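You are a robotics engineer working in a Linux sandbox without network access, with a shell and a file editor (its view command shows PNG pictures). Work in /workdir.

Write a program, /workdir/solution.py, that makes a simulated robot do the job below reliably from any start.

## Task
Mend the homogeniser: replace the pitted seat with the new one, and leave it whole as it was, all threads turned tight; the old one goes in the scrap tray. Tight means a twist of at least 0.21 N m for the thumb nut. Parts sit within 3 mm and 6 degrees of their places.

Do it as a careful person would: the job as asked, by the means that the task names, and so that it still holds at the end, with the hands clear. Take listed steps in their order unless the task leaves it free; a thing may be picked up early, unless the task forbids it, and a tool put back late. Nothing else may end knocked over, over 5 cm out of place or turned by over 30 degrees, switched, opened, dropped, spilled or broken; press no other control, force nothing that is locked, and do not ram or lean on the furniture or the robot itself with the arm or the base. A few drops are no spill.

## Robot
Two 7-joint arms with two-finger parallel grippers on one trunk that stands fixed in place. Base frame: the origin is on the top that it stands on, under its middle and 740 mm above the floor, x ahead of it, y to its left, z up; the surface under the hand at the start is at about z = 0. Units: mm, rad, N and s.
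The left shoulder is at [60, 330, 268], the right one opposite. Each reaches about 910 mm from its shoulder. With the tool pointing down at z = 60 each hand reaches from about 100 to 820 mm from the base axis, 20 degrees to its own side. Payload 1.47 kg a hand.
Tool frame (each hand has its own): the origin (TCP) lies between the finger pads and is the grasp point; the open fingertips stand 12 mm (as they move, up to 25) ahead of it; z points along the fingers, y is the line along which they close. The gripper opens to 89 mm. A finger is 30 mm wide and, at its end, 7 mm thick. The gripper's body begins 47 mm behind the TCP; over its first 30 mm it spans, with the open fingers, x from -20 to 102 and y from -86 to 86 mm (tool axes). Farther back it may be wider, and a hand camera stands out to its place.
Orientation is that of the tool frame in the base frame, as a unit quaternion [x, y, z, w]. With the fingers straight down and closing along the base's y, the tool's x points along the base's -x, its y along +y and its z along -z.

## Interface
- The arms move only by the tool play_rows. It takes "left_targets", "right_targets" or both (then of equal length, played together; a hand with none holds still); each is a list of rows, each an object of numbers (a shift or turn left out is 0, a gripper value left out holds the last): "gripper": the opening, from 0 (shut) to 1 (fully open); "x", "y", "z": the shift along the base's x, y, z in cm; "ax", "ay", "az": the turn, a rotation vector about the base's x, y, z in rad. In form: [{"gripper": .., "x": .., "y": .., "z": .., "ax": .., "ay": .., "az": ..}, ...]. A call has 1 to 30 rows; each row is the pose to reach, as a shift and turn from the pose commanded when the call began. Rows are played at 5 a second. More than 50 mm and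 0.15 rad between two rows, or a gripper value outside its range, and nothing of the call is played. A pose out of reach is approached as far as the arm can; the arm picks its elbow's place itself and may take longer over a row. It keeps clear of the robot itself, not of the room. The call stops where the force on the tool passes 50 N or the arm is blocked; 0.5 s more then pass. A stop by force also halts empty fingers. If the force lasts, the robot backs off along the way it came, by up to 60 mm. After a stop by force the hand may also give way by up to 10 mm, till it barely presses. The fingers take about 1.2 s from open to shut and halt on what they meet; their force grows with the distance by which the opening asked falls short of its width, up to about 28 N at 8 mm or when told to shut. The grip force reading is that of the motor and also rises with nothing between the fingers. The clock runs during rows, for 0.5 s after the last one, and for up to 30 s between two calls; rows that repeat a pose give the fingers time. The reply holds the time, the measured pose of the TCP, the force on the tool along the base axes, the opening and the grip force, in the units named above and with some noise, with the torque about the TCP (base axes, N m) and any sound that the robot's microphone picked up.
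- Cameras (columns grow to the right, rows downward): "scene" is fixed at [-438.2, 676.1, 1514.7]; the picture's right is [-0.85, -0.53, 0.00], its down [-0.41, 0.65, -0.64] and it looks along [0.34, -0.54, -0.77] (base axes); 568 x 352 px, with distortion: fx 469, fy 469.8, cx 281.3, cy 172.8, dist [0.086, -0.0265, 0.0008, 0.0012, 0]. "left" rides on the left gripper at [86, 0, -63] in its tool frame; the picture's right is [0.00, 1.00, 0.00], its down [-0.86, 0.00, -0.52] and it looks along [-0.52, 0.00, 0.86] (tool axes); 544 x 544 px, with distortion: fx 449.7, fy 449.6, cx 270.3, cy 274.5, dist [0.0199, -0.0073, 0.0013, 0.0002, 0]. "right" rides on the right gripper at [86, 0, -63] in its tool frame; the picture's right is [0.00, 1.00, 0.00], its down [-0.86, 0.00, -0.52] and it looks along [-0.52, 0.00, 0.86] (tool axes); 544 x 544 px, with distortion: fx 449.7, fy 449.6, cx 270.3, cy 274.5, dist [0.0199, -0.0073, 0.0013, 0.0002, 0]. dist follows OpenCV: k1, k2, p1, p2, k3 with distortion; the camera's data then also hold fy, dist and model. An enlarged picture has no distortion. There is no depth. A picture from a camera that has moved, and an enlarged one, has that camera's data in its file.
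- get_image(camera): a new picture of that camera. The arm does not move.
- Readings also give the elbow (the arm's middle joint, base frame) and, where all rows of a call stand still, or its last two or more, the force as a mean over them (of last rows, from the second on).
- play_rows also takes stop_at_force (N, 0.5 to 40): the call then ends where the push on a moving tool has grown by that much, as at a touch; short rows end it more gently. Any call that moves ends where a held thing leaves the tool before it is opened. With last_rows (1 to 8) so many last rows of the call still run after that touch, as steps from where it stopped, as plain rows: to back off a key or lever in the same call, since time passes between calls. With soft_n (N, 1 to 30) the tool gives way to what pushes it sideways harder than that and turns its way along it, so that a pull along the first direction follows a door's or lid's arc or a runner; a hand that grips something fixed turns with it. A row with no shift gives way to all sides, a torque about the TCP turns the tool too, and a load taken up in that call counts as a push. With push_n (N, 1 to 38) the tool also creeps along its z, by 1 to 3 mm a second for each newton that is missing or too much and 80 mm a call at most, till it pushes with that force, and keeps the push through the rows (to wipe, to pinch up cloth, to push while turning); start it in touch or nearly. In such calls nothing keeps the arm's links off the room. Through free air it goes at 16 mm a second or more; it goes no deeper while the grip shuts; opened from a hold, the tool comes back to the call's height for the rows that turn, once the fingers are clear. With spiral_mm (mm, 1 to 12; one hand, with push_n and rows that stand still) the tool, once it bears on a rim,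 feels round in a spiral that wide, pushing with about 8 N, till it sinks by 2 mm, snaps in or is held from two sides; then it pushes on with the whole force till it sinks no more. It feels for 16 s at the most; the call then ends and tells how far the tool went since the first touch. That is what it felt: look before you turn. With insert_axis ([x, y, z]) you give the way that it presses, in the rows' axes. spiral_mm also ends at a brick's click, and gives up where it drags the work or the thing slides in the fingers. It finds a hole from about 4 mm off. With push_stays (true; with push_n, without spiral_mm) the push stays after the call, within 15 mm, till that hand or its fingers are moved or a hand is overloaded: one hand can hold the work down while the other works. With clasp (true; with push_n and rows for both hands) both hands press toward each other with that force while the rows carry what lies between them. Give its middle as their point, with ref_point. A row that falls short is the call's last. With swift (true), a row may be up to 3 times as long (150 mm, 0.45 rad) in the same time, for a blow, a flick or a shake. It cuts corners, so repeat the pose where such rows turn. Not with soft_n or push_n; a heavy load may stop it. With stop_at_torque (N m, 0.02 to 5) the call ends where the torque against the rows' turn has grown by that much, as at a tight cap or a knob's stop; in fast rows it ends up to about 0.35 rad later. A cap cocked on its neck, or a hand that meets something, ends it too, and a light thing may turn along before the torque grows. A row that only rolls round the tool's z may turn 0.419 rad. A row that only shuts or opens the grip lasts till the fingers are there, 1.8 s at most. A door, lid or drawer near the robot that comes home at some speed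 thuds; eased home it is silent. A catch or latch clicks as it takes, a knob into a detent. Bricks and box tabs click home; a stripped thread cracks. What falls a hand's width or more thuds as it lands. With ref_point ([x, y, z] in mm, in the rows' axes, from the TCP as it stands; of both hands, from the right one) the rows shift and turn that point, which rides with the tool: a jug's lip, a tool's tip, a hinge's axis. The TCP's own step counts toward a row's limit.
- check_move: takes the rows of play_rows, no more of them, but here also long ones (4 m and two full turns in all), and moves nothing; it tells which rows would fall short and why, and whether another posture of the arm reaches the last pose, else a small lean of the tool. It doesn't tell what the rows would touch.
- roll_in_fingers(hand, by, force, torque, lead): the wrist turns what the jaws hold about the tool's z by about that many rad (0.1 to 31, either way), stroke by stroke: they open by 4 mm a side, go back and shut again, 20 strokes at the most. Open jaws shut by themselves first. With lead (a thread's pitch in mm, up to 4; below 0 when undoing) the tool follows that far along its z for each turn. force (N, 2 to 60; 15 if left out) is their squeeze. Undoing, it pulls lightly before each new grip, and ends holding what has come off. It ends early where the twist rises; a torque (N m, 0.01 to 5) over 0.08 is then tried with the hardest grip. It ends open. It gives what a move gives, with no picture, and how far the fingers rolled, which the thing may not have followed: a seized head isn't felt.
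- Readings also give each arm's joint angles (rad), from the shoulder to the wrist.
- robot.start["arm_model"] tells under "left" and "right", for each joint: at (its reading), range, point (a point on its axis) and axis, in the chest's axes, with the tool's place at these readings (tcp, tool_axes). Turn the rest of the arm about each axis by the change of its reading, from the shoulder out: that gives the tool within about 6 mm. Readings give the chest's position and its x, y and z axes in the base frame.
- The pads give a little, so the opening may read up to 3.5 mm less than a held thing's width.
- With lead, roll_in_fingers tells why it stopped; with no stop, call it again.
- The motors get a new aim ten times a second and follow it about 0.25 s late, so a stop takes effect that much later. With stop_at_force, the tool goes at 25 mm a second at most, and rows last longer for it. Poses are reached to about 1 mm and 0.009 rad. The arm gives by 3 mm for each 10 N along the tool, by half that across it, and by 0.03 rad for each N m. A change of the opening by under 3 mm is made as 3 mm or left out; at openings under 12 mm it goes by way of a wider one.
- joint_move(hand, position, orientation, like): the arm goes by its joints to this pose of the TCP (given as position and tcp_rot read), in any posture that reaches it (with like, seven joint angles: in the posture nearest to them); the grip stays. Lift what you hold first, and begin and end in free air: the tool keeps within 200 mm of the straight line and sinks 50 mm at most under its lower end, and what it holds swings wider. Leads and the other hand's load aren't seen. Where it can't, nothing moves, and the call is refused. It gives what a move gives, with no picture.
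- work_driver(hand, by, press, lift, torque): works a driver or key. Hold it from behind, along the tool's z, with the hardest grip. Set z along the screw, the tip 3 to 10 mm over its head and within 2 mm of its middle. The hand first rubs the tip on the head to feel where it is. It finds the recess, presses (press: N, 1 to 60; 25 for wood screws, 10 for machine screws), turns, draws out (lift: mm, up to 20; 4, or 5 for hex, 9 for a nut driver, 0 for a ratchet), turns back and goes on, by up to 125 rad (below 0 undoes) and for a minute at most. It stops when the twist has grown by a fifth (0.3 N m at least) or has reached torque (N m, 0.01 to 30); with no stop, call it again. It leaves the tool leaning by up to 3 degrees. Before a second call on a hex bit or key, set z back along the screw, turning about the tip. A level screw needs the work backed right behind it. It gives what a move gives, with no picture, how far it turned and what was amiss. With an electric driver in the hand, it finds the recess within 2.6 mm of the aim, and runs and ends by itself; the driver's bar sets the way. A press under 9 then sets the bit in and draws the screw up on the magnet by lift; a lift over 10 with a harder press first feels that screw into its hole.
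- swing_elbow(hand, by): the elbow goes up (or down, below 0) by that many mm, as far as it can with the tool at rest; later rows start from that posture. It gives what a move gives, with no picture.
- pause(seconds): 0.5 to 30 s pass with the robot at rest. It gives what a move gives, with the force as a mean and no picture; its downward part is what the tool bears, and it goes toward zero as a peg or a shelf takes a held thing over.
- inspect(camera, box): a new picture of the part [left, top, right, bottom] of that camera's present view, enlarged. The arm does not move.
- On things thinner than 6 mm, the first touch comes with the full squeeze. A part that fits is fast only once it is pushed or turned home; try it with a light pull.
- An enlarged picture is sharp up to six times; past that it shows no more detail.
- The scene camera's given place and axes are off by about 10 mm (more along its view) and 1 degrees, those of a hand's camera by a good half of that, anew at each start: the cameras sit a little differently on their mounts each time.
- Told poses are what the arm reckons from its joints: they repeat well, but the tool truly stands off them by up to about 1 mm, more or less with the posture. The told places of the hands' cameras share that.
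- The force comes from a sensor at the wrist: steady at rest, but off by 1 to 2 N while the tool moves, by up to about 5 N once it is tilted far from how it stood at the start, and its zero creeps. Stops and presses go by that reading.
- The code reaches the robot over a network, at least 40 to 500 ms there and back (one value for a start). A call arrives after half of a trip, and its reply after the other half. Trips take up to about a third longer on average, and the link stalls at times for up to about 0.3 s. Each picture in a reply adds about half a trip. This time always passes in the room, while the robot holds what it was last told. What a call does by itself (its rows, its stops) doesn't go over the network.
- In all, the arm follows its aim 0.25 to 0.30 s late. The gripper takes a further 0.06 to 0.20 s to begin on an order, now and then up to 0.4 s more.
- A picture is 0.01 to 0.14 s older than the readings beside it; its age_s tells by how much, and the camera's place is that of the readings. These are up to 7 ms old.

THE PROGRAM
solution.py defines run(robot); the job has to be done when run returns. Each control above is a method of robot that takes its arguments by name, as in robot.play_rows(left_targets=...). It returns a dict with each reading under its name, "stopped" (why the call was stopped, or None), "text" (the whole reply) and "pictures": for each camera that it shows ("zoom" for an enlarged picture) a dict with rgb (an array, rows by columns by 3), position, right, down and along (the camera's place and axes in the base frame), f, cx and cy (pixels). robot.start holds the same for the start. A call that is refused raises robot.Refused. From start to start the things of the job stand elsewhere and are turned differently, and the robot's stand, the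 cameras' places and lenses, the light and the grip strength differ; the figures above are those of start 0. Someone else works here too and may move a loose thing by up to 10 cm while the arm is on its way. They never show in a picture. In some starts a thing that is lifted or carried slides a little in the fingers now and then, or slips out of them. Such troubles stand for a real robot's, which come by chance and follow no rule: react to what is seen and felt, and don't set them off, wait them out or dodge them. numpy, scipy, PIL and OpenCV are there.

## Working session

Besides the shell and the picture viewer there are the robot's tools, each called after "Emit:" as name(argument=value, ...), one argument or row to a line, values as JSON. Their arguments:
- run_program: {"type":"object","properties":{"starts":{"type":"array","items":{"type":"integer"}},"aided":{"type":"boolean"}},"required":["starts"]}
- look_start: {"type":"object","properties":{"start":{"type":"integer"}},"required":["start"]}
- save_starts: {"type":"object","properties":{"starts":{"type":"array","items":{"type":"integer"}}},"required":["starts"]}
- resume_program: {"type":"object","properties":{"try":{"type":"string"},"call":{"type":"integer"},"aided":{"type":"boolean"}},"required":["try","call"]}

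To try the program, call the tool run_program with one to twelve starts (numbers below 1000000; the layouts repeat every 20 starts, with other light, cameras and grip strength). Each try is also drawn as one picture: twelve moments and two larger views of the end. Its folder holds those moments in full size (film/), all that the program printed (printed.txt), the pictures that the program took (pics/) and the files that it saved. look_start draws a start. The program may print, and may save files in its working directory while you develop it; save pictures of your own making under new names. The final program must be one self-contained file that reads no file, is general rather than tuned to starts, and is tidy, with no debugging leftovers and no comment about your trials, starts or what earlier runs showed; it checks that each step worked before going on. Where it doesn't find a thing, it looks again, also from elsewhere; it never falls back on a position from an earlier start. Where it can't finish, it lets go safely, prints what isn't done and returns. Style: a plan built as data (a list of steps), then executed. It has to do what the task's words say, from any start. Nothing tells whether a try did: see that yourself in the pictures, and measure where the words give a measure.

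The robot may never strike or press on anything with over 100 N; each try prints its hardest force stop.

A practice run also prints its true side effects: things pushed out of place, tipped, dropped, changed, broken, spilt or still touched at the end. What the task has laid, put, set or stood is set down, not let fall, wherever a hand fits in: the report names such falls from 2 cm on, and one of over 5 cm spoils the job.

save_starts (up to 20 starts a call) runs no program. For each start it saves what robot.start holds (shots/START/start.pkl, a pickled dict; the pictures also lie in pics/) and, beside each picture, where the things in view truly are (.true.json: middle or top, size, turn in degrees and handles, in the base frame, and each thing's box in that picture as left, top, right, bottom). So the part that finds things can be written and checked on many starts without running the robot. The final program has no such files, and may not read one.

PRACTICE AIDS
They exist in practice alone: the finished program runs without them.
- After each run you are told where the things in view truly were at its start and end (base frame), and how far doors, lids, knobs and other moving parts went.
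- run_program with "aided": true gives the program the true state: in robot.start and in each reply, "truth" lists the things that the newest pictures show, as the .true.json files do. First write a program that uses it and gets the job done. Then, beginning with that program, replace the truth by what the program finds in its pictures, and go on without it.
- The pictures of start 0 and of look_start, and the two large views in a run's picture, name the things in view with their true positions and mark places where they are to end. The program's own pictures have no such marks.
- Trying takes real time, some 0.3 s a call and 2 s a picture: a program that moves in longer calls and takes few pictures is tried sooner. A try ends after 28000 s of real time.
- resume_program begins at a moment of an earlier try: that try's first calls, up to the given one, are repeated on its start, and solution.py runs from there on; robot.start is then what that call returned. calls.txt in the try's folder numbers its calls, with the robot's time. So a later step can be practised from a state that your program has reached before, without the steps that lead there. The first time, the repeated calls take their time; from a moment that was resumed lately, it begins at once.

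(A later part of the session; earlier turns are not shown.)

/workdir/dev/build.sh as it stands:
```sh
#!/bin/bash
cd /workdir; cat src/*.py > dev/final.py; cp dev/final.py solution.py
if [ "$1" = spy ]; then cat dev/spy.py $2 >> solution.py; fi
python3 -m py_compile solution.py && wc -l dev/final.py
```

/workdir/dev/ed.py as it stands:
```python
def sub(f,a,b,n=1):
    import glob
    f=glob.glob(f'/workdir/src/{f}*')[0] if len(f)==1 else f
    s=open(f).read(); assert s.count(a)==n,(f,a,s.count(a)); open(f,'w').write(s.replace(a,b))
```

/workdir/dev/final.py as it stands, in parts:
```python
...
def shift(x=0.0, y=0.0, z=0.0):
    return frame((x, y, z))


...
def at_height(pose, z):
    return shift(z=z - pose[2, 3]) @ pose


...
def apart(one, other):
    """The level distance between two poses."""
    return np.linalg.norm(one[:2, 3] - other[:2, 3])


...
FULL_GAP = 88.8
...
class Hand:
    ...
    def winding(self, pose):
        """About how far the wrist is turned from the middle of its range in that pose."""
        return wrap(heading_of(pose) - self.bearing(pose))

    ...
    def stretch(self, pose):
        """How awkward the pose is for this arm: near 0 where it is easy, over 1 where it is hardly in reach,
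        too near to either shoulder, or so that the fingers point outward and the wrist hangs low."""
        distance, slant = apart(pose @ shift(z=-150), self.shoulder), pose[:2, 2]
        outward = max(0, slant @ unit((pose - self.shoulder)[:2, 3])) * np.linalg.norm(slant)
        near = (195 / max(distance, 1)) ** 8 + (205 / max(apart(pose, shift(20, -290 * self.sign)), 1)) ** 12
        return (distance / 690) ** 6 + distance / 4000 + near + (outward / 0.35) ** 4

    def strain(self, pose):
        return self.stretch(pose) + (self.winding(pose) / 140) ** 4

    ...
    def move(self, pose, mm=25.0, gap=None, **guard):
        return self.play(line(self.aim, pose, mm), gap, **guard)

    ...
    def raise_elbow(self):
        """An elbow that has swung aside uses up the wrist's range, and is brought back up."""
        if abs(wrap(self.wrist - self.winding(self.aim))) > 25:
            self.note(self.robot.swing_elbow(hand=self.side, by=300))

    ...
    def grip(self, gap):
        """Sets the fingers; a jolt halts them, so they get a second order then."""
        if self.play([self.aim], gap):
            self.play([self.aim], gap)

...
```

View /workdir/runs/027_start30/film.png

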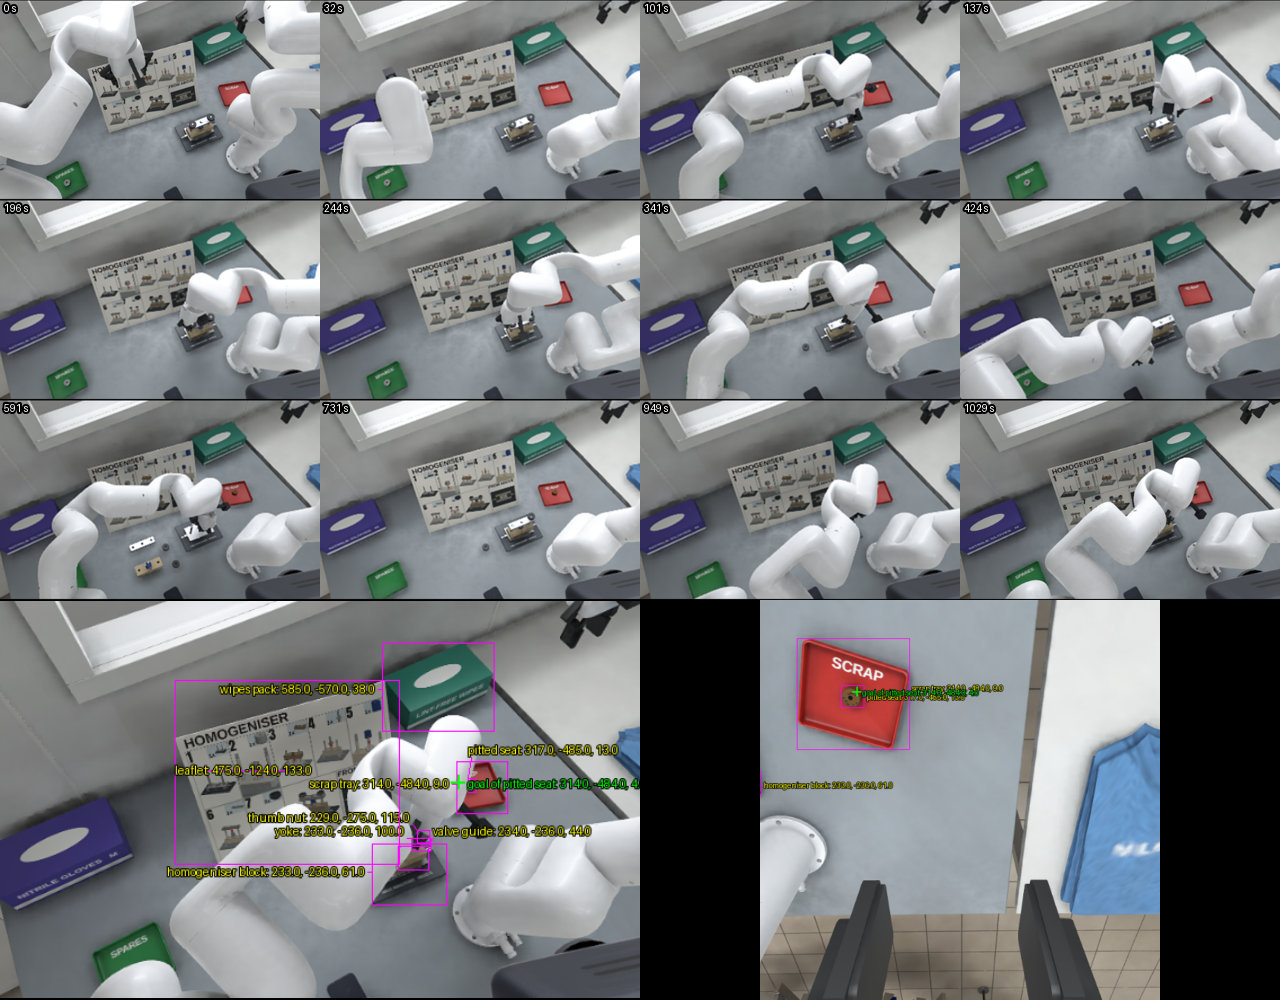

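```bash
cd /workdir; grep -E "STEP|swin|join|play(1[0-9]|2[0-9]|30)" runs/027_start30/log.txt | grep -v CHECK | sed -E 's/F\[[^]]*\] Tz[^ ]* g[^ ]* //' | cut -c1-150 | head -150
```

```text
   0.0 STEP survey cpu 1
   6.8   #2 l play30 [337.6,541.3,396.5] h-22 J[-5,-26,-24,112,-10,93,-49]  
  15.0   #5 r play30 [337.8,-276.9,393.6] h-66 J[-25,-47,28,125,6,91,64]  
  18.9   #6 r play17 [299.4,-130.1,420.2] h0 J[5,-54,26,129,10,78,25]  
  23.7   #9 r play18 [329.6,-470.3,419.8] h0 J[-4,-53,-18,132,-7,75,-18]  
  32.3   #14 l play26 [299.8,129.9,419.2] h0 J[3,-54,27,129,11,78,25]  
  36.9   #17 l play18 [330.0,470.4,419.9] h0 J[-5,-53,-17,132,-6,75,-19]  
  36.9 STEP calibrate left cpu 80
  73.7   #20 l play30 [243.8,-114.9,295.4] h-61 J[18,-4,48,110,3,69,4]  
  82.1   #24 l play19 [226.1,-231.0,200.3] h-9 J[43,28,39,90,-19,68,76]  
  87.4   #27 l play15 [196.5,-201.1,259.9] h-43 J[37,19,45,94,-14,73,42]  
  95.2   #30 l play28 [226.4,-231.2,199.9] h-139 J[31,36,57,89,-31,72,-46]  
 101.0   #33 l play17 [246.1,-251.5,180.0] h-94 J[39,38,47,83,-28,71,-5]  
 101.0 STEP calibrate right cpu 87
 109.3   #36 l play30 [297.9,283.8,320.2] h-36 J[-2,-48,8,140,6,88,-33]  
 113.3   #37 l play17 [330.4,620.5,400.0] h-0 J[-19,-16,-23,103,-6,91,-41]  
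 118.3   #39 r play21 [233.4,-235.4,240.5] h29 J[14,-61,10,158,9,83,-11]  
 124.3   #42 r play18 [233.6,-235.4,199.9] h93 J[34,-61,-5,165,-4,76,-61]  
 129.7   #45 r play15 [203.3,-206.0,260.0] h59 J[26,-63,10,155,9,87,-29]  
 137.4   #48 r play27 [233.6,-236.0,200.2] h-36 J[-5,-68,27,164,25,82,38]  
 138.7   #49 r swin0 [233.9,-235.6,200.0] h-36 J[21,-61,6,165,6,76,59]  ['right hand out of reach, approached as far as the arm can: row 1']
 144.5   #52 r play17 [252.8,-255.6,180.4] h9 J[29,-57,-7,167,-6,70,19]  
 144.5 STEP unscrew first nut cpu 95
 151.9   #55 r play25 [233.4,-235.3,190.7] h84 J[53,-64,-21,166,-19,78,-36]  
 158.5   #60 r play10 [237.3,-195.1,133.5] h82 J[55,-50,-19,171,-17,59,-31]  
 273.7   #124 r play29 [239.2,-79.8,58.2] h60 J[62,-11,-8,162,-3,29,-4]  
 281.4 STEP unscrew second nut cpu 98
 288.8   #134 r play30 [327.3,-600.8,400.2] h-0 J[31,-36,-51,104,-28,99,-18]  
 291.1   #136 r swin0 [330.2,-620.0,399.5] h-0 J[-10,-17,-30,103,-8,91,-39]  ['right hand out of reach, approached as far as the arm can: row 1']
 298.2   #138 l play30 [263.9,36.7,261.3] h-66 J[13,-29,36,133,17,72,-26]  
 302.4   #139 l play18 [233.2,-235.0,190.3] h-96 J[35,34,50,89,-27,70,-6]  
 306.6   #142 l play12 [229.3,-275.4,190.1] h-74 J[45,41,45,76,-29,74,15]  
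 310.2   #144 l play10 [229.8,-275.2,132.5] h-74 J[44,44,43,82,-31,66,17]  
 424.3   #208 l play30 [160.0,-79.8,93.1] h-60 J[35,5,41,138,-5,39,20]  
 434.8   #216 l play10 [159.8,-80.5,130.1] h-90 J[31,-1,45,136,1,45,-15]  
 434.8 STEP take_off yoke cpu 101
 438.7   #219 l play13 [234.0,-235.3,190.4] h-96 J[43,30,38,89,-20,67,-11]  
 454.4   #229 l play24 [300.4,0.5,57.1] h-96 J[19,8,34,142,-8,32,-36]  
 462.5 STEP take_off guide cpu 104
 467.5   #239 l play17 [233.9,-235.3,189.9] h-96 J[41,31,41,89,-21,68,-10]  
 475.3   #244 l play14 [233.9,-235.8,67.1] h-96 J[43,40,37,96,-29,53,-5]  
 481.8   #246 l play20 [233.0,-235.4,167.1] h-96 J[41,32,41,91,-22,65,-9]  
 487.6   #249 l play24 [199.8,20.2,67.9] h-96 J[22,-9,45,155,13,32,-39]  
 495.7 STEP scrap pitted seat cpu 106
 503.0   #259 l play30 [335.4,579.2,391.0] h-6 J[-21,-20,-16,109,-5,90,-43]  
 510.8   #262 r play30 [303.9,-481.1,189.6] h-108 J[-31,-35,-1,154,-1,61,77]  
 518.2   #265 r play30 [259.6,-327.5,247.9] h12 J[11,-60,-7,157,-6,83,-4]  
 522.8   #266 r play20 [233.4,-235.5,189.2] h84 J[40,-61,-10,167,-9,74,-46]  
 530.5   #271 r play13 [234.2,-235.5,56.1] h84 J[48,-44,-34,181,-34,43,-34]  
 537.0   #273 r play22 [233.4,-235.3,161.6] h84 J[52,-64,-23,170,-22,72,-36]  
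 543.7   #275 r play30 [278.5,-372.3,124.6] h-18 J[10,-50,-25,171,-22,58,24]  
 554.3 STEP fit new seat cpu 110
 558.2   #286 r play11 [330.1,-620.5,400.2] h-0 J[17,-25,-48,103,-19,94,-29]  
 562.4   #288 l play17 [304.2,324.7,189.7] h-0 J[-11,-47,11,161,9,66,-8]  
 578.1   #297 l play30 [248.8,-106.9,83.8] h-52 J[13,23,55,125,-27,44,34]  
 582.5   #298 l play19 [233.0,-235.6,160.6] h-96 J[30,41,58,91,-36,69,-1]  
 591.3   #301 l play30 [232.2,-236.2,85.2] h-96 J[31,47,54,95,-42,60,2]  
 594.2   #302 l play15 [233.2,-236.1,61.0] h-96 J[32,48,52,95,-43,58,2] stopped in row 12 (left hand): the force on the tool changed by as much as was
 603.1 STEP fit guide cpu 114
 608.5   #311 l play17 [200.5,19.2,130.2] h-96 J[-54,32,120,149,-35,53,-3]  
 609.8   #312 l swin0 [200.2,19.0,130.0] h-96 J[-80,20,146,151,-15,46,-18]  ['left hand out of reach, approached as far as the arm can: row 1']
 615.5   #317 l play12 [200.2,18.2,37.9] h-96 J[-72,1,137,155,-1,25,-29]  
 625.0   #321 l play24 [233.5,-236.6,166.2] h-96 J[-79,-31,145,91,19,64,-35]  
 630.8   #324 l play30 [233.3,-237.0,137.5] h-96 J[-81,-32,147,93,19,60,-35] stopped in row 14 (left hand): the force on the tool changed by as much a
 632.0   #325 l play30 [233.6,-237.0,137.6] h-96 J[-81,-32,147,93,20,60,-35] stopped in row 3 (left hand): the force on the tool changed by as much as
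 644.9 STEP fit plunger cpu 117
 648.1 STEP fit spring cpu 119
 651.6 STEP fit yoke cpu 121
 657.8   #339 l play17 [300.9,-1.1,129.6] h-96 J[-76,5,131,138,-5,45,-38]  
 671.9   #348 l play24 [234.0,-235.9,154.4] h-96 J[-77,-33,142,92,22,63,-37]  
 677.4   #351 l play17 [233.4,-236.0,125.9] h-96 J[-76,-35,142,94,25,59,-38] stopped in row 15 (left hand): the force on the tool changed by as much a
 683.7 STEP fit second nut cpu 124
 688.6   #359 l play13 [161.3,-81.8,130.4] h-90 J[-53,1,130,135,-1,45,-13]  
 694.2   #364 l play10 [161.6,-81.1,27.1] h-90 J[-63,-18,141,138,22,30,-30]  
 704.4   #368 l play30 [229.9,-275.5,247.3] h-6 J[-74,-43,126,68,34,85,52]  
 719.0   #376 l play28 [233.2,-236.1,190.6] h-96 J[-74,-32,138,89,23,69,-37]  
 719.0 STEP fit first nut cpu 127
 727.1   #379 l play30 [294.9,309.0,328.3] h-35 J[-107,67,147,136,-31,105,14]  
 730.9   #380 l play16 [330.5,619.6,400.1] h-0 J[-118,63,130,98,-52,120,1]  
 732.4   #381 l swin0 [330.6,619.8,399.5] h-0 J[-163,25,132,103,-18,94,-30]  ['left hand out of reach, approached as far as the arm can: row 1']
 739.2   #383 r play30 [239.7,-80.1,154.9] h60 J[47,-27,8,155,4,52,-9]  
 745.5   #389 r play10 [240.4,-80.8,28.0] h60 J[45,-4,10,162,2,22,-7]  
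 754.4   #393 r play23 [236.4,-196.4,156.9] h24 J[33,-51,5,169,3,62,10]  
 766.0   #400 r play20 [232.2,-235.3,190.1] h84 J[46,-63,-15,166,-14,76,-42]  
 766.0 STEP run_down first nut cpu 131
 775.9   #408 r play10 [237.4,-195.7,141.3] h82 J[48,-50,-12,171,-11,59,-36]  
 872.1   #462 r play27 [233.5,-234.8,189.4] h84 J[51,-64,-19,166,-17,76,-38]  
 872.1 STEP run_down second nut cpu 133
 880.0   #465 r play30 [320.3,-581.4,389.3] h-0 J[23,-36,-45,110,-25,97,-18]  
 887.8   #468 l play30 [265.1,36.2,260.9] h-65 J[-92,27,151,134,-13,70,2]  
 891.6   #469 l play16 [234.2,-236.0,189.8] h-96 J[-83,-28,149,89,15,67,-33]  
 896.2   #472 l play12 [230.3,-275.1,189.4] h-74 J[-83,-37,147,77,21,72,-11]  
 899.9   #474 l play10 [230.2,-275.5,140.5] h-74 J[-83,-39,149,81,21,65,-12]  
 985.3 STEP free_hand cpu 136
 990.9 STEP free_hand cpu 136
 992.8 STEP run_down second nut cpu 136
 992.8 STEP free_hand cpu 136
 996.4 STEP free_hand cpu 136
 998.2 STEP run_down second nut cpu 136
 998.2 STEP free_hand cpu 136
1001.4 STEP free_hand cpu 136
1002.9 STEP run_down second nut cpu 136
1002.9 STEP free_hand cpu 137
1006.1 STEP free_hand cpu 137
1007.7 STEP run_down second nut cpu 137
1007.7 STEP free_hand cpu 137
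1010.9 STEP free_hand cpu 137
1012.5 STEP run_down second nut cpu 137
1012.5 STEP free_hand cpu 138
1015.7 STEP free_hand cpu 138
1017.3 STEP run_down second nut cpu 138
1017.3 STEP free_hand cpu 138
1020.7 STEP free_hand cpu 138
1022.2 STEP run_down second nut cpu 138
1022.2 STEP free_hand cpu 138
1025.4 STEP free_hand cpu 138
```

```bash
cd /workdir; cat dev/ed.py; cat > /tmp/e.py <<'EOF'
import sys; sys.path.insert(0,'/workdir/dev')
from ed import sub
sub('5','''    def strain(self, pose):
        return self.stretch(pose) + (self.winding(pose) / 140) ** 4
''','''    def strain(self, pose):
        """The stretch, and more for a wrist near its limit or a camera near the other arm."""
        room = apart(pose @ shift(x=95), shift(60, -330 * self.sign))
        return self.stretch(pose) + (self.winding(pose) / 140) ** 4 + (110 / max(room, 1)) ** 8
''')
sub('5','''        self.aim = self.pose
        self.camera =''','''        self.aim = self.arrival = self.pose     # arrival is where its last journey through free air ended
        self.camera =''')
sub('6','''            self.hand.raise_elbow()
        return bool(way)''','''            self.hand.raise_elbow()
            self.hand.arrival = goal
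        return bool(way)''')
sub('6','''        """Sets down what the hand holds, opens it and draws it up."""''','''        """Sets down what the hand holds, opens it and draws it up the way it came."""''')
sub('6','''            hand.grip(min(max(hand.gap + 12, 40), FULL_GAP))
''','''            hand.grip(min(max(hand.gap + 12, 40), FULL_GAP))
            if apart(hand.aim, hand.arrival) < 5:
                hand.move(at_height(hand.arrival, hand.aim[2, 3]))
''')
sub('6','bad_luck = sum(','setbacks = sum(')
sub('6','/ 40 + bad_luck','/ 40 + setbacks')
EOF
python3 /tmp/e.py; dev/build.sh spy; cat dev/resume.py; grep -n "state at call" runs/027_start30/log.txt | sed -n 14,20p; grep -c . runs/027_start30/calls.txt
```

```text
def sub(f,a,b,n=1):
    import glob
    f=glob.glob(f'/workdir/src/{f}*')[0] if len(f)==1 else f
    s=open(f).read(); assert s.count(a)==n,(f,a,s.count(a)); open(f,'w').write(s.replace(a,b))
1465 dev/final.py
# resume.py RUN CALL : builds solution.py that goes on from that state
import sys,pickle,zlib,base64,os
os.system('/workdir/dev/build.sh spy '+' '.join(sys.argv[3:]))
n=int(sys.argv[2]); step,st=pickle.load(open(f'/workdir/runs/{sys.argv[1]}/states.pkl','rb'))[n]
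open('/workdir/solution.py','a').write(f"\n_RESUME = {base64.b64encode(zlib.compress(pickle.dumps((n,step,st))))!r}\n"); print(step)
396: 683.7    state at call 357
419: 719.0    state at call 377
445: 766.0    state at call 401
510: 872.1    state at call 463
613: 992.8    state at call 560
639: 998.2    state at call 579
665:1002.9    state at call 598
708
```

```bash
cd /workdir; for r in 027_start33 027_start35 027_start31 027_start29 027_start37; do echo == $r; grep -E "STEP" runs/$r/log.txt | awk '{printf "%s:%s%s ", $1, $3, $4}'; echo; grep -c CHECK runs/$r/log.txt; grep -E "Tz0\.(2[1-9]|[3-9])" runs/$r/log.txt | sed -E 's/.*Tz([^ ]*).*/\1/' | tr '\n' ' '; echo; grep "see " runs/$r/log.txt | awk '{for(i=1;i<=NF;i++) if ($i ~ /^0\.[0-9][0-9]$/) {if ($i<0.55) print; break}}' | cut -c1-130 | head -12; done
```

```text
== 027_start33
0.0:surveycpu 40.4:calibrateleft 103.5:calibrateright 151.3:unscrewfirst 307.6:unscrewsecond 445.9:take_offyoke 486.8:take_offguide 545.2:scrappitted 594.6:fitnew 642.7:fitguide 682.8:fitplunger 686.2:fitspring 689.4:fityoke 742.2:fitsecond 781.1:fitfirst 815.6:run_downfirst 926.2:run_downsecond 1049.2:tightensecond 1094.9:tightenfirst 1141.4:tightensecond 1160.9:inspectyoke 
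60
0.24 0.25 0.22 0.28 0.21 0.33 0.38 0.26 0.27 0.21 0.36 0.29 0.44 0.25 0.23 0.3 0.31 0.34 0.24 0.25 0.26 0.23 0.42 0.65 
  40.4     see block 0.31 (505.8,-36.6,14.7 y-80.9 t1.5) err [ 340.  -175.5   14.2] true yaw -136.0 tilt 0 
  40.4     see block 0.29 (541.3,-253.3,-0.3 y-81.0 t1.3) err [ 375.6 -391.9   -0.9] true yaw -136.0 tilt 0 
  40.4     see block 0.30 (370.5,674.7,4.1 y-89.3 t0.7) err [203.3 537.3   3.6] true yaw -136.0 tilt 0 
  40.4     see scrap tray 0.51 (307.5,-429.5,1.7 y-14.2 t0.1) err [-6.4 10.5  1.2] true yaw -104.0 tilt 0 
  40.4     see scrap tray 0.00   
  40.4     see scrap tray 0.00   
  40.4     see spares tray 0.00   
  40.4     see spares tray 0.00   
== 027_start35
0.0:surveycpu 40.4:calibrateleft 103.7:calibrateright 155.2:unscrewfirst 303.6:unscrewsecond 449.2:take_offyoke 491.8:take_offguide 523.8:scrappitted 578.0:fitnew 632.7:fitguide 668.1:fitplunger 671.0:fitspring 674.1:fityoke 708.8:fitsecond 751.4:fitfirst 794.6:run_downfirst 904.9:run_downsecond 1038.3:tightensecond 1074.1:tightenfirst 1111.6:tightensecond 1143.3:inspectyoke 
30
0.26 0.23 0.25 0.23 0.26 0.33 0.33 0.26 0.27 0.29 0.39 0.33 0.36 0.51 0.31 0.37 0.3 0.47 
  40.4     see block 0.34 (517.8,117.9,-10.7 y8.8 t0.3) err [357.8 -17.3 -11.2] true yaw -120.0 tilt 0 
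  40.4     see block 0.28 (554.5,-374.0,0.6 y-0.1 t0.2) err [ 3.944e+02 -5.092e+02  1.000e-01] true yaw -120.0 tilt 0 
  40.4     see block 0.28 (542.8,413.2,0.8 y1.3 t1.7) err [3.811e+02 2.786e+02 3.000e-01] true yaw -120.0 tilt 0 
  40.4     see scrap tray 0.00   
  40.4     see scrap tray 0.00   
  40.4     see spares tray 0.00   
  40.4     see spares tray 0.00   
  40.4     see spares tray 0.00   
== 027_start31
0.0:surveycpu 41.6:calibrateleft 104.7:calibrateright 148.5:unscrewfirst 282.6:unscrewsecond 429.6:take_offyoke 460.0:take_offguide 503.2:scrappitted 557.5:fitnew 607.3:fitguide 662.7:fitplunger 665.4:fitspring 669.0:fityoke 704.0:fitsecond 742.5:fitfirst 776.6:run_downfirst 884.9:run_downsecond 997.2:tightensecond 1034.8:tightenfirst 1082.3:tightensecond 1104.3:inspectyoke 
0
0.21 0.28 0.27 0.33 0.29 0.3 0.32 0.35 0.31 0.35 0.41 0.25 0.27 0.26 0.31 0.29 0.27 0.26 0.32 0.25 0.26 0.3 0.25 0.26 0.28 0.27 0.26 0.33 0.32 0.27 0.3 0.42 0.64 
  41.6     see block 0.47 (188.4,131.8,2.7 y53.5 t0.9) err [-3.8 -5.7  2.2] true yaw -127.0 tilt 0 
  41.6     see block 0.28 (567.1,-291.0,-7.5 y-83.0 t1.1) err [ 375.2 -428.2   -8. ] true yaw -127.0 tilt 0 
  41.6     see block 0.35 (251.4,681.0,11.1 y-89.7 t1.3) err [ 59.3 545.1  10.6] true yaw -127.0 tilt 0 
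  41.6     see scrap tray 0.23 (386.7,-418.4,-2.7 y-90.4 t0.0) err [-0.3 20.6 -3.2] true yaw -91.0 tilt 0 
  41.6     see scrap tray 0.00   
  41.6     see scrap tray 0.00   
  41.6     see spares tray 0.00   
  41.6     see spares tray 0.00   
== 027_start29
0.0:surveycpu 37.6:calibrateleft 100.9:calibrateright 142.8:unscrewfirst 275.6:free_handcpu 280.2:unscrewfirst 283.4:unscrewsecond 417.2:take_offyoke 444.6:take_offguide 475.5:scrappitted 533.6:fitnew 600.0:fitguide 635.7:fitplunger 638.9:fitspring 641.8:fityoke 671.0:fitsecond 701.6:fitfirst 729.4:run_downfirst 847.6:run_downsecond 954.9:tightensecond 989.9:tightenfirst 1026.0:tightensecond 1045.0:inspectyoke 
0
0.27 0.21 0.23 0.24 0.27 0.28 0.3 0.26 0.28 0.28 0.28 0.26 0.22 0.26 0.22 0.22 0.36 0.37 0.28 0.44 0.23 0.28 0.27 0.21 0.23 0.38 0.29 0.38 0.31 0.28 0.29 0.3 0.35 0.32 0.39 0.64 
  37.6     see block 0.26 (514.6,3.3,-6.2 y69.0 t0.7) err [257.8 243.2  -6.7] true yaw -93.0 tilt 0 
  37.6     see block 0.33 (308.9,494.5,27.1 y0.7 t2.1) err [ 54.6 733.1  26.5] true yaw -93.0 tilt 0 
  37.6     see scrap tray 0.00   
  37.6     see scrap tray 0.00   
  37.6     see scrap tray 0.00   
  37.6     see spares tray 0.00   
  37.6     see spares tray 0.00   
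 281.6     see first nut 0.00   
 543.2     see spares tray 0.49 (309.2,272.4,0.0 y-90.2 t0.0) err [-10.8   0.4  -0.5] true yaw -90.0 tilt 0 
== 027_start37
0.0:surveycpu 44.5:calibrateleft 108.8:calibrateright 152.9:unscrewfirst 284.1:unscrewsecond 409.4:take_offyoke 437.2:take_offguide 487.2:scrappitted 532.3:fitnew 584.0:fitguide 623.6:fitplunger 626.8:fitspring 630.1:fityoke 664.0:fitsecond 708.1:fitfirst 741.1:run_downfirst 856.1:run_downsecond 984.9:tightensecond 1003.3:tightenfirst 1031.7:tightensecond 1046.6:inspectyoke 
0
0.27 0.32 0.36 0.36 0.42 0.23 0.27 0.32 0.31 0.32 0.34 0.35 0.39 0.43 
  44.5     see block 0.32 (570.2,-321.0,-6.7 y-90.0 t1.8) err [ 444.3 -293.6   -7.2] true yaw -92.0 tilt 0 
  44.5     see block 0.27 (519.5,411.5,0.3 y77.3 t0.7) err [ 3.948e+02  4.387e+02 -2.000e-01] true yaw -92.0 tilt 0 
  44.5     see scrap tray 0.14 (338.3,-176.7,1.1 y80.5 t0.0) err [ -4.7 -18.7   0.6] true yaw -113.0 tilt 0 
  44.5     see scrap tray 0.00   
  44.5     see spares tray 0.00   
  44.5     see spares tray 0.00   
  44.5     see spares tray 0.00   
```

```bash
cd /workdir; for r in 027_start33 027_start31 027_start29 027_start35; do echo == $r; awk '/STEP tighten/{p=1; printf "\n%s %s: ", $3,$4} /STEP inspect/{p=0} p && /Tz/ {match($0,/h-?[0-9]+ F/); h=substr($0,RSTART+1,RLENGTH-3); match($0,/Tz[^ ]*/); t=substr($0,RSTART+2,RLENGTH-2); match($0,/ g[0-9.]+/); g=substr($0,RSTART+2,RLENGTH-2); printf "%s/%s%s ", h, t, (g>35?"o":"")}' runs/$r/log.txt; echo; done; grep -h -o -i -E "(crack|thud|click|sound)[^]]{0,60}" runs/02[57]_*/log.txt | sort | uniq -c
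```

```text
== 027_start33

tighten second: 44/0.02o -26/0.01o -26/0.01o -26/0.02o 59/0.02o 60/-0.02 58/-0.02 55/0.06 49/0.05 37/0.0 22/0.05 7/0.0 -8/-0.01 -23/0.03 -38/-0.01 -53/0.06 -68/-0.02 -83/0.15 -87/0.18 -91/0.11 -95/0.24 -96/0.25 -98/0.22 -101/0.28 -103/0.21 -107/0.33 -109/0.38 -110/0.26 -110/0.0o 60/0.01o 59/0.05 58/0.27 57/0.21 53/0.36 52/0.29 50/0.44 49/0.02o 
tighten first: -63/0.02o -136/0.01o -51/0.01o -50/0.0o -50/0.03o 35/0.02o 34/0.01 33/0.11 29/0.09 25/0.16 21/0.18 17/0.25 16/0.23 14/0.15 10/0.11 6/0.3 5/0.31 3/0.06 0/0.05 -6/0.2 -10/0.2 -14/0.04 -22/0.34 -23/0.24 -24/0.25 -26/0.26 -28/0.23 -29/0.42 -30/0.01o 
tighten second: 44/0.02o -26/0.02o -25/0.03o -25/0.03o 60/0.02o 60/0.18 59/0.65 58/0.02o 
== 027_start31

tighten second: -127/-0.01o -64/-0.01o -64/-0.01o -64/-0.01o 21/-0.01o 21/-0.02 20/0.02 17/-0.04 11/-0.02 -2/0.02 -16/-0.01 -32/0.01 -47/0.01 -61/0.01 -76/0.06 -91/0.16 -95/0.11 -100/0.03 -107/0.21 -111/0.28 -113/0.27 -114/0.33 -116/0.29 -117/0.3 -119/0.32 -120/0.35 -121/0.31 -123/0.35 -124/0.41 -125/-0.02o 
tighten first: -127/0.0o -46/-0.01o -46/-0.01o -46/-0.01o 39/-0.02o 39/0.0 38/0.15 34/0.15 30/0.15 26/0.17 22/0.16 18/0.25 17/0.18 13/0.18 9/0.18 5/0.27 3/0.26 2/0.31 0/0.29 -1/0.27 -3/0.26 -4/0.32 -6/0.25 -7/0.26 -8/0.3 -10/0.25 -11/0.26 -13/0.28 -15/0.27 -16/0.26 -18/0.17 -22/0.18 -26/0.14 -30/0.02 -38/0.33 -39/0.32 -40/0.27 -42/0.3 -44/0.42 -44/-0.01o 
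tighten second: -127/-0.02o -64/-0.01o -64/-0.01o -64/0.0o 21/-0.02o 21/-0.07 20/0.12 15/0.06 9/0.64 7/-0.01o 
== 027_start29

tighten second: 88/-0.01o 93/-0.02o 93/-0.02o 93/-0.01o 179/-0.02o 179/0.04 177/0.06 174/0.16 170/0.18 167/0.27 165/0.21 161/0.23 159/0.24 158/0.27 157/0.28 155/0.3 154/0.26 152/0.28 150/0.28 149/0.28 147/0.26 146/0.22 142/0.2 138/0.07 130/0.26 129/0.22 125/0.22 121/0.36 119/0.37 118/0.28 116/0.44 116/-0.01o 
tighten first: 87/-0.01o 15/-0.01o 15/-0.01o 15/-0.01o 100/-0.02o 100/-0.01 98/0.17 94/0.17 90/0.23 89/0.12 85/0.28 83/0.19 80/0.19 76/0.27 74/0.21 70/0.23 69/0.38 67/0.29 66/0.38 64/0.31 63/0.28 61/0.29 60/0.3 58/0.35 57/0.32 55/0.39 55/-0.02o 
tighten second: 88/-0.01o 93/-0.01o 93/-0.01o 93/-0.01o 179/-0.01o 179/0.1 177/0.2 173/0.14 169/0.09 166/0.16 162/0.64 162/0.0o 
== 027_start35

tighten second: 61/0.0o 80/0.0o 80/0.0o 80/0.01o 165/0.0o 165/-0.02 164/0.03 160/0.06 154/0.1 150/0.09 147/0.05 139/0.07 124/0.14 120/0.15 116/0.17 112/0.15 108/0.19 104/0.19 100/0.26 98/0.23 97/0.25 95/0.23 94/0.26 92/0.33 91/0.33 90/0.26 88/0.27 87/0.29 85/0.39 85/0.01o 
tighten first: 25/0.01o 0/0.01o -79/-0.02o -120/-0.01o -68/-0.02o -68/-0.02o -68/-0.01o 17/-0.01o 17/-0.14 16/0.2 12/0.33 11/0.2 7/0.36 5/0.51 4/-0.02o 
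tighten second: 0/-0.01o 46/0.02o 60/0.02o 80/0.01o 80/0.01o 80/0.02o 165/0.01o 165/0.02 164/0.31 163/0.37 161/0.3 159/0.47 159/0.02o 
      4 thud'
```

```bash
cd /workdir; python3 dev/resume.py 027_start30 463
```

```text
1465 dev/final.py
('run_down', 'second nut')
```

Emit:
resume_program(
  try="027_start30",
  call=463,
  aided=true,
)

```text
start 30: the program ran to its end; ended at 1161 s after 154 calls; force stops 0; side effects: none; picture: runs/028_start30/film.png
truly, at the start (base frame, mm): homogeniser block middle [233.0, -236.0, 61.0], turned -96.0 degrees; new seat middle [299.0, 318.0, 13.0], turned -90.0 degrees; valve guide middle [233.0, -236.0, 44.0], turned -96.0 degrees; valve plunger middle [233.0, -235.0, 77.0], turned -96.0 degrees; yoke middle [234.0, -235.0, 100.0], turned -96.0 degrees; thumb nut middle [237.0, -196.0, 114.0], turned -96.0 degrees; thumb nut middle [229.0, -275.0, 114.0], turned -96.0 degrees; scrap top [314.0, -484.0, 4.0], turned -108.0 degrees; leaflet middle [475.0, -124.0, 133.0], turned -99.0 degrees; scrap tray middle [314.0, -484.0, 9.0], turned -108.0 degrees; wipes pack middle [585.0, -570.0, 38.0], turned -90.0 degrees
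truly, at the end (base frame, mm): homogeniser block middle [233.0, -236.0, 61.0], turned -96.0 degrees; valve guide middle [234.0, -236.0, 44.0], turned -95.0 degrees; valve plunger middle [233.0, -236.0, 77.0], turned -96.0 degrees; yoke middle [233.0, -236.0, 100.0], turned -96.0 degrees; thumb nut middle [237.0, -196.0, 114.0], turned -28.0 degrees; thumb nut middle [229.0, -276.0, 114.0], turned -76.0 degrees; pitted seat middle [317.0, -485.0, 13.0], turned 162.0 degrees; scrap top [314.0, -484.0, 4.0], turned -108.0 degrees; scrap tray middle [314.0, -484.0, 9.0], turned -108.0 degrees; wipes pack middle [585.0, -570.0, 38.0], turned -90.0 degrees
1160 The homogeniser is mended.
```

```bash
cd /workdir; dev/build.sh spy
```

```text
1465 dev/final.py
```

Emit:
run_program(
  starts=[40,41,42,43,44,45,46,47,48,50],
  aided=true,
)

```text
start 40: the program ran to its end; ended at 1022 s after 615 calls; force stops 0; side effects: none; picture: runs/029_start40/film.png
truly, at the start (base frame, mm): homogeniser block middle [173.0, -30.0, 61.0], turned -128.0 degrees; new seat middle [293.0, 216.0, 13.0], turned -95.0 degrees; valve guide middle [173.0, -30.0, 44.0], turned -128.0 degrees; valve plunger middle [173.0, -30.0, 77.0], turned -128.0 degrees; yoke middle [173.0, -30.0, 100.0], turned -128.0 degrees; thumb nut middle [198.0, 1.0, 114.0], turned -128.0 degrees; thumb nut middle [148.0, -62.0, 114.0], turned -128.0 degrees; scrap top [295.0, -658.0, 4.0], turned -81.0 degrees; leaflet middle [481.0, -296.0, 133.0], turned -94.0 degrees; scrap tray middle [295.0, -658.0, 9.0], turned -81.0 degrees; wipes pack middle [585.0, -670.0, 38.0], turned -90.0 degrees; glove pack middle [585.0, 270.0, 38.0], turned -90.0 degrees; spares tray middle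 [301.0, 215.0, 9.0], turned -95.0 degrees
truly, at the end (base frame, mm): homogeniser block middle [173.0, -30.0, 61.0], turned -128.0 degrees; new seat middle [172.0, -30.0, 33.0], turned 172.0 degrees; valve guide middle [173.0, -30.0, 44.0], turned -128.0 degrees; yoke middle [173.0, -31.0, 100.0], turned -129.0 degrees; thumb nut middle [198.0, 1.0, 115.0], turned -173.0 degrees; thumb nut middle [148.0, -62.0, 114.0], turned 11.0 degrees; pitted seat middle [297.0, -660.0, 13.0], turned 129.0 degrees; scrap top [295.0, -658.0, 4.0], turned -81.0 degrees; scrap tray middle [295.0, -658.0, 9.0], turned -81.0 degrees; wipes pack middle [585.0, -670.0, 38.0], turned -90.0 degrees
1022 The homogeniser is mended.

start 41: the program ran to its end; ended at 1143 s after 647 calls; force stops 0; side effects: none; picture: runs/029_start41/film.png
truly, at the start (base frame, mm): homogeniser block middle [298.0, -115.0, 61.0], turned -74.0 degrees; new seat middle [348.0, 299.0, 13.0], turned -88.0 degrees; valve guide middle [298.0, -115.0, 44.0], turned -74.0 degrees; valve plunger middle [298.0, -115.0, 77.0], turned -74.0 degrees; valve spring middle [298.0, -115.0, 82.0], turned -74.0 degrees; yoke middle [298.0, -115.0, 100.0], turned -73.0 degrees; thumb nut middle [287.0, -77.0, 114.0], turned -74.0 degrees; thumb nut middle [309.0, -154.0, 114.0], turned -74.0 degrees; scrap top [330.0, -428.0, 4.0], turned -103.0 degrees; leaflet middle [521.0, -72.0, 133.0], turned -83.0 degrees; scrap tray middle [330.0, -428.0, 9.0], turned -103.0 degrees; wipes pack middle [635.0, -520.0, 38.0], turned -90.0 degrees
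truly, at the end (base frame, mm): homogeniser block middle [298.0, -115.0, 61.0], turned -74.0 degrees; new seat middle [298.0, -115.0, 33.0], turned -164.0 degrees; valve guide middle [298.0, -114.0, 44.0], turned -74.0 degrees; valve plunger middle [298.0, -114.0, 77.0], turned -74.0 degrees; valve spring middle [298.0, -114.0, 82.0], turned -74.0 degrees; yoke middle [298.0, -115.0, 100.0], turned -75.0 degrees; thumb nut middle [287.0, -77.0, 114.0], turned -73.0 degrees; thumb nut middle [309.0, -153.0, 115.0], turned 155.0 degrees; pitted seat middle [332.0, -428.0, 13.0], turned 166.0 degrees; scrap top [330.0, -428.0, 4.0], turned -103.0 degrees; scrap tray middle [330.0, -428.0, 9.0], turned -103.0 degrees
663 fit yoke: the fingers missed the yoke
689 fit yoke: the yoke slipped out of the fingers
1143 The homogeniser is mended.

start 42: the program ran to its end; ended at 1077 s after 607 calls; force stops 0; side effects: none; picture: runs/029_start42/film.png
truly, at the start (base frame, mm): homogeniser block middle [289.0, -150.0, 61.0], turned -115.0 degrees; new seat middle [311.0, 274.0, 13.0], turned -88.0 degrees; valve guide middle [289.0, -150.0, 44.0], turned -115.0 degrees; valve plunger middle [289.0, -150.0, 77.0], turned -115.0 degrees; yoke middle [289.0, -150.0, 100.0], turned -115.0 degrees; thumb nut middle [306.0, -114.0, 114.0], turned -115.0 degrees; thumb nut middle [272.0, -186.0, 114.0], turned -115.0 degrees; scrap top [328.0, -466.0, 4.0], turned -99.0 degrees; leaflet middle [505.0, -133.0, 133.0], turned -89.0 degrees; scrap tray middle [328.0, -466.0, 9.0], turned -99.0 degrees; wipes pack middle [585.0, -570.0, 38.0], turned -90.0 degrees; spares tray middle [319.0, 274.0, 9.0], turned -88.0 degrees
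truly, at the end (base frame, mm): homogeniser block middle [289.0, -150.0, 61.0], turned -115.0 degrees; new seat middle [289.0, -150.0, 33.0], turned 155.0 degrees; valve guide middle [289.0, -149.0, 44.0], turned -115.0 degrees; valve plunger middle [289.0, -149.0, 77.0], turned -115.0 degrees; yoke middle [289.0, -150.0, 100.0], turned -115.0 degrees; thumb nut middle [306.0, -114.0, 115.0], turned -36.0 degrees; thumb nut middle [272.0, -186.0, 114.0], turned 18.0 degrees; pitted seat middle [330.0, -468.0, 13.0], turned 141.0 degrees; scrap top [328.0, -466.0, 4.0], turned -99.0 degrees; scrap tray middle [328.0, -466.0, 9.0], turned -99.0 degrees; wipes pack middle [585.0, -570.0, 38.0], turned -90.0 degrees
1077 The homogeniser is mended.

start 43: the program ran to its end; ended at 989 s after 598 calls; force stops 0; side effects: none; picture: runs/029_start43/film.png
truly, at the start (base frame, mm): homogeniser block middle [334.0, -244.0, 61.0], turned -123.0 degrees; new seat middle [349.0, 235.0, 13.0], turned -88.0 degrees; valve guide middle [334.0, -244.0, 44.0], turned -123.0 degrees; valve plunger middle [334.0, -244.0, 77.0], turned -123.0 degrees; yoke middle [334.0, -244.0, 100.0], turned -123.0 degrees; thumb nut middle [356.0, -211.0, 114.0], turned -123.0 degrees; thumb nut middle [312.0, -277.0, 114.0], turned -123.0 degrees; scrap top [372.0, -533.0, 4.0], turned -64.0 degrees; leaflet middle [583.0, -127.0, 133.0], turned -98.0 degrees; scrap tray middle [372.0, -533.0, 9.0], turned -64.0 degrees; spares tray middle [357.0, 235.0, 9.0], turned -88.0 degrees; wipes pack middle [635.0, -620.0, 38.0], turned -90.0 degrees
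truly, at the end (base frame, mm): homogeniser block middle [334.0, -244.0, 61.0], turned -124.0 degrees; valve guide middle [335.0, -244.0, 44.0], turned -124.0 degrees; valve plunger middle [334.0, -243.0, 77.0], turned -124.0 degrees; valve spring middle [334.0, -243.0, 82.0], turned -125.0 degrees; yoke middle [334.0, -244.0, 100.0], turned -125.0 degrees; thumb nut middle [356.0, -211.0, 114.0], turned 147.0 degrees; thumb nut middle [311.0, -277.0, 114.0], turned 21.0 degrees; pitted seat middle [373.0, -534.0, 13.0], turned 147.0 degrees; scrap top [372.0, -533.0, 4.0], turned -64.0 degrees; scrap tray middle [372.0, -533.0, 9.0], turned -64.0 degrees
989 The homogeniser is mended.

start 44: the program ran to its end; ended at 1241 s after 611 calls; force stops 0; side effects: none; picture: runs/029_start44/film.png
truly, at the start (base frame, mm): homogeniser block middle [326.0, -195.0, 61.0], turned -59.0 degrees; new seat middle [348.0, 379.0, 13.0], turned -91.0 degrees; valve guide middle [326.0, -195.0, 44.0], turned -59.0 degrees; valve plunger middle [326.0, -195.0, 77.0], turned -59.0 degrees; valve spring middle [326.0, -195.0, 82.0], turned -59.0 degrees; yoke middle [326.0, -195.0, 100.0], turned -59.0 degrees; thumb nut middle [305.0, -161.0, 114.0], turned -59.0 degrees; thumb nut middle [347.0, -230.0, 114.0], turned -59.0 degrees; scrap top [376.0, -442.0, 4.0], turned -55.0 degrees; scrap tray middle [376.0, -442.0, 9.0], turned -55.0 degrees; leaflet middle [552.0, 26.0, 133.0], turned -86.0 degrees; wipes pack middle [635.0, -520.0, 38.0], turned -90.0 degrees
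truly, at the end (base frame, mm): homogeniser block middle [326.0, -196.0, 61.0], turned -59.0 degrees; new seat middle [326.0, -195.0, 33.0], turned -149.0 degrees; valve guide middle [327.0, -196.0, 44.0], turned -59.0 degrees; valve plunger middle [327.0, -196.0, 77.0], turned -59.0 degrees; valve spring middle [328.0, -196.0, 82.0], turned -59.0 degrees; yoke middle [327.0, -196.0, 100.0], turned -59.0 degrees; thumb nut middle [305.0, -161.0, 116.0], turned 99.0 degrees; thumb nut middle [347.0, -230.0, 113.0], turned 59.0 degrees; pitted seat middle [377.0, -443.0, 13.0], turned -25.0 degrees; scrap top [376.0, -442.0, 4.0], turned -55.0 degrees; scrap tray middle [376.0, -442.0, 9.0], turned -55.0 degrees
1241 The homogeniser is mended.

start 45: the program ran to its end; ended at 1134 s after 604 calls; force stops 0; side effects: none; picture: runs/029_start45/film.png
truly, at the start (base frame, mm): homogeniser block middle [184.0, 58.0, 61.0], turned -148.0 degrees; new seat middle [387.0, 200.0, 13.0], turned -108.0 degrees; valve guide middle [184.0, 58.0, 44.0], turned -148.0 degrees; valve plunger middle [184.0, 57.0, 77.0], turned -148.0 degrees; yoke middle [184.0, 57.0, 100.0], turned -147.0 degrees; thumb nut middle [218.0, 79.0, 114.0], turned -148.0 degrees; thumb nut middle [150.0, 36.0, 114.0], turned -148.0 degrees; scrap top [334.0, -519.0, 4.0], turned -59.0 degrees; spares tray middle [394.0, 198.0, 9.0], turned -108.0 degrees; leaflet middle [589.0, -225.0, 133.0], turned -87.0 degrees; glove pack middle [635.0, 320.0, 38.0], turned -90.0 degrees
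truly, at the end (base frame, mm): homogeniser block middle [184.0, 58.0, 61.0], turned -148.0 degrees; valve guide middle [185.0, 58.0, 44.0], turned -148.0 degrees; valve plunger middle [185.0, 58.0, 77.0], turned -148.0 degrees; valve spring middle [185.0, 58.0, 82.0], turned -148.0 degrees; yoke middle [185.0, 58.0, 100.0], turned -149.0 degrees; thumb nut middle [218.0, 79.0, 115.0], turned -20.0 degrees; thumb nut middle [150.0, 36.0, 114.0], turned -78.0 degrees; pitted seat middle [336.0, -520.0, 13.0], turned 151.0 degrees; scrap top [334.0, -519.0, 4.0], turned -59.0 degrees; scrap tray middle [334.0, -519.0, 9.0], turned -59.0 degrees
1133 The homogeniser is mended.

start 46: the program ran to its end; ended at 1149 s after 636 calls; force stops 0; side effects: none; picture: runs/029_start46/film.png
truly, at the start (base frame, mm): homogeniser block middle [223.0, -121.0, 61.0], turned -91.0 degrees; new seat middle [331.0, 217.0, 13.0], turned -93.0 degrees; valve guide middle [223.0, -121.0, 44.0], turned -91.0 degrees; valve plunger middle [223.0, -121.0, 77.0], turned -91.0 degrees; yoke middle [223.0, -121.0, 100.0], turned -91.0 degrees; thumb nut middle [224.0, -81.0, 114.0], turned -91.0 degrees; thumb nut middle [222.0, -161.0, 114.0], turned -91.0 degrees; scrap top [272.0, -617.0, 4.0], turned -109.0 degrees; leaflet middle [496.0, -107.0, 133.0], turned -94.0 degrees; scrap tray middle [272.0, -617.0, 9.0], turned -109.0 degrees; wipes pack middle [585.0, -620.0, 38.0], turned -90.0 degrees; spares tray middle [339.0, 217.0, 9.0], turned -93.0 degrees
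truly, at the end (base frame, mm): homogeniser block middle [223.0, -121.0, 61.0], turned -91.0 degrees; new seat middle [223.0, -121.0, 33.0], turned -151.0 degrees; valve guide middle [222.0, -121.0, 44.0], turned -91.0 degrees; valve plunger middle [223.0, -121.0, 77.0], turned -91.0 degrees; yoke middle [222.0, -121.0, 100.0], turned -92.0 degrees; thumb nut middle [224.0, -81.0, 114.0], turned -104.0 degrees; thumb nut middle [222.0, -161.0, 115.0], turned 103.0 degrees; pitted seat middle [273.0, -618.0, 13.0], turned 131.0 degrees; scrap top [272.0, -618.0, 4.0], turned -109.0 degrees; scrap tray middle [272.0, -618.0, 9.0], turned -109.0 degrees; wipes pack middle [585.0, -620.0, 38.0], turned -90.0 degrees
752 fit first nut: the fingers missed the first nut
1149 The homogeniser is mended.

start 47: the program ran to its end; ended at 1105 s after 648 calls; force stops 0; side effects: none; picture: runs/029_start47/film.png
truly, at the start (base frame, mm): homogeniser block middle [336.0, -179.0, 61.0], turned -136.0 degrees; valve guide middle [336.0, -179.0, 44.0], turned -136.0 degrees; valve plunger middle [337.0, -179.0, 77.0], turned -136.0 degrees; valve spring middle [337.0, -179.0, 82.0], turned -136.0 degrees; yoke middle [337.0, -179.0, 100.0], turned -136.0 degrees; thumb nut middle [365.0, -151.0, 114.0], turned -136.0 degrees; thumb nut middle [308.0, -207.0, 114.0], turned -136.0 degrees; scrap top [347.0, -598.0, 4.0], turned -123.0 degrees; scrap tray middle [347.0, -598.0, 9.0], turned -123.0 degrees; leaflet middle [598.0, -262.0, 133.0], turned -89.0 degrees; spares tray middle [381.0, 222.0, 9.0], turned -91.0 degrees; glove pack middle [635.0, 270.0, 38.0], turned -90.0 degrees
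truly, at the end (base frame, mm): homogeniser block middle [336.0, -179.0, 61.0], turned -136.0 degrees; new seat middle [337.0, -179.0, 33.0], turned -133.0 degrees; valve guide middle [337.0, -179.0, 44.0], turned -136.0 degrees; valve plunger middle [337.0, -180.0, 77.0], turned -135.0 degrees; valve spring middle [337.0, -180.0, 82.0], turned -136.0 degrees; yoke middle [336.0, -180.0, 100.0], turned -136.0 degrees; thumb nut middle [365.0, -152.0, 115.0], turned -49.0 degrees; thumb nut middle [308.0, -207.0, 114.0], turned 168.0 degrees; pitted seat middle [348.0, -600.0, 13.0], turned 147.0 degrees; scrap top [347.0, -599.0, 4.0], turned -123.0 degrees; scrap tray middle [347.0, -599.0, 9.0], turned -123.0 degrees
545 fit new seat: the new seat slipped out of the fingers
1105 The homogeniser is mended.

start 48: the program ran to its end; ended at 1193 s after 625 calls; force stops 0; side effects: none; picture: runs/029_start48/film.png
truly, at the start (base frame, mm): homogeniser block middle [325.0, 252.0, 61.0], turned -95.0 degrees; new seat middle [372.0, 560.0, 13.0], turned -92.0 degrees; valve guide middle [325.0, 252.0, 44.0], turned -95.0 degrees; valve plunger middle [325.0, 252.0, 77.0], turned -95.0 degrees; valve spring middle [325.0, 252.0, 82.0], turned -95.0 degrees; yoke middle [325.0, 252.0, 100.0], turned -95.0 degrees; thumb nut middle [328.0, 291.0, 114.0], turned -95.0 degrees; thumb nut middle [321.0, 212.0, 114.0], turned -95.0 degrees; scrap top [317.0, -265.0, 4.0], turned -84.0 degrees; spares tray middle [380.0, 559.0, 9.0], turned -92.0 degrees; leaflet middle [555.0, 217.0, 133.0], turned -87.0 degrees; glove pack middle [635.0, 620.0, 38.0], turned -90.0 degrees
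truly, at the end (base frame, mm): homogeniser block middle [324.0, 252.0, 61.0], turned -95.0 degrees; valve guide middle [324.0, 251.0, 44.0], turned -95.0 degrees; valve plunger middle [325.0, 251.0, 77.0], turned -95.0 degrees; valve spring middle [325.0, 251.0, 82.0], turned -95.0 degrees; yoke middle [324.0, 251.0, 100.0], turned -95.0 degrees; thumb nut middle [327.0, 291.0, 115.0], turned -37.0 degrees; thumb nut middle [321.0, 212.0, 114.0], turned 66.0 degrees; pitted seat middle [318.0, -264.0, 13.0], turned -174.0 degrees; scrap top [318.0, -265.0, 4.0], turned -84.0 degrees; spares tray middle [380.0, 559.0, 9.0], turned -92.0 degrees; folded blue t-shirt middle [149.0, -712.0, 29.0], turned -89.0 degrees; folded blue t-shirt middle [156.0, -709.0, 9.0], turned -91.0 degrees
615 fit new seat: the new seat slipped out of the fingers
1192 The homogeniser is mended.

start 50: the program ran to its end; ended at 1859 s after 1221 calls; force stops 0; side effects: none; picture: runs/029_start50/film.png
truly, at the start (base frame, mm): homogeniser block middle [233.0, -235.0, 61.0], turned -96.0 degrees; new seat middle [298.0, 318.0, 13.0], turned -90.0 degrees; valve guide middle [233.0, -236.0, 44.0], turned -96.0 degrees; valve plunger middle [233.0, -235.0, 77.0], turned -96.0 degrees; yoke middle [234.0, -235.0, 100.0], turned -96.0 degrees; thumb nut middle [237.0, -196.0, 114.0], turned -96.0 degrees; thumb nut middle [229.0, -275.0, 114.0], turned -96.0 degrees; wipes pack middle [585.0, -570.0, 38.0], turned -90.0 degrees; scrap tray middle [314.0, -484.0, 9.0], turned -108.0 degrees; leaflet middle [475.0, -123.0, 133.0], turned -99.0 degrees
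truly, at the end (base frame, mm): homogeniser block middle [233.0, -236.0, 61.0], turned -96.0 degrees; valve guide middle [234.0, -236.0, 44.0], turned -95.0 degrees; valve plunger middle [234.0, -237.0, 77.0], turned -95.0 degrees; yoke middle [233.0, -236.0, 100.0], turned -96.0 degrees; thumb nut middle [239.0, -80.0, 9.0], turned 60.0 degrees; thumb nut middle [239.0, 1.0, 9.0], turned -98.0 degrees; pitted seat middle [315.0, -484.0, 13.0], turned 163.0 degrees; scrap top [314.0, -484.0, 4.0], turned -108.0 degrees; scrap tray middle [314.0, -484.0, 9.0], turned -108.0 degrees; wipes pack middle [585.0, -570.0, 38.0], turned -90.0 degrees
740 fit yoke: the yoke slipped out of the fingers
928 fit second nut: the second nut cannot be got hold of in the right way
1059 fit second nut: the second nut cannot be got hold of in the right way
1189 fit second nut: the second nut cannot be got hold of in the right way
1320 fit second nut: the second nut cannot be got hold of in the right way
1451 fit second nut: the second nut cannot be got hold of in the right way
1582 fit second nut: the second nut cannot be got hold of in the right way
1713 fit second nut: the second nut cannot be got hold of in the right way
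1845 fit second nut: the second nut cannot be got hold of in the right way
1858 Not done: fit second nut; fit first nut; run_down first nut; run_down second nut; tighten second nut; tighten first nut; tighten second nut; inspect yoke first nut second nut
```

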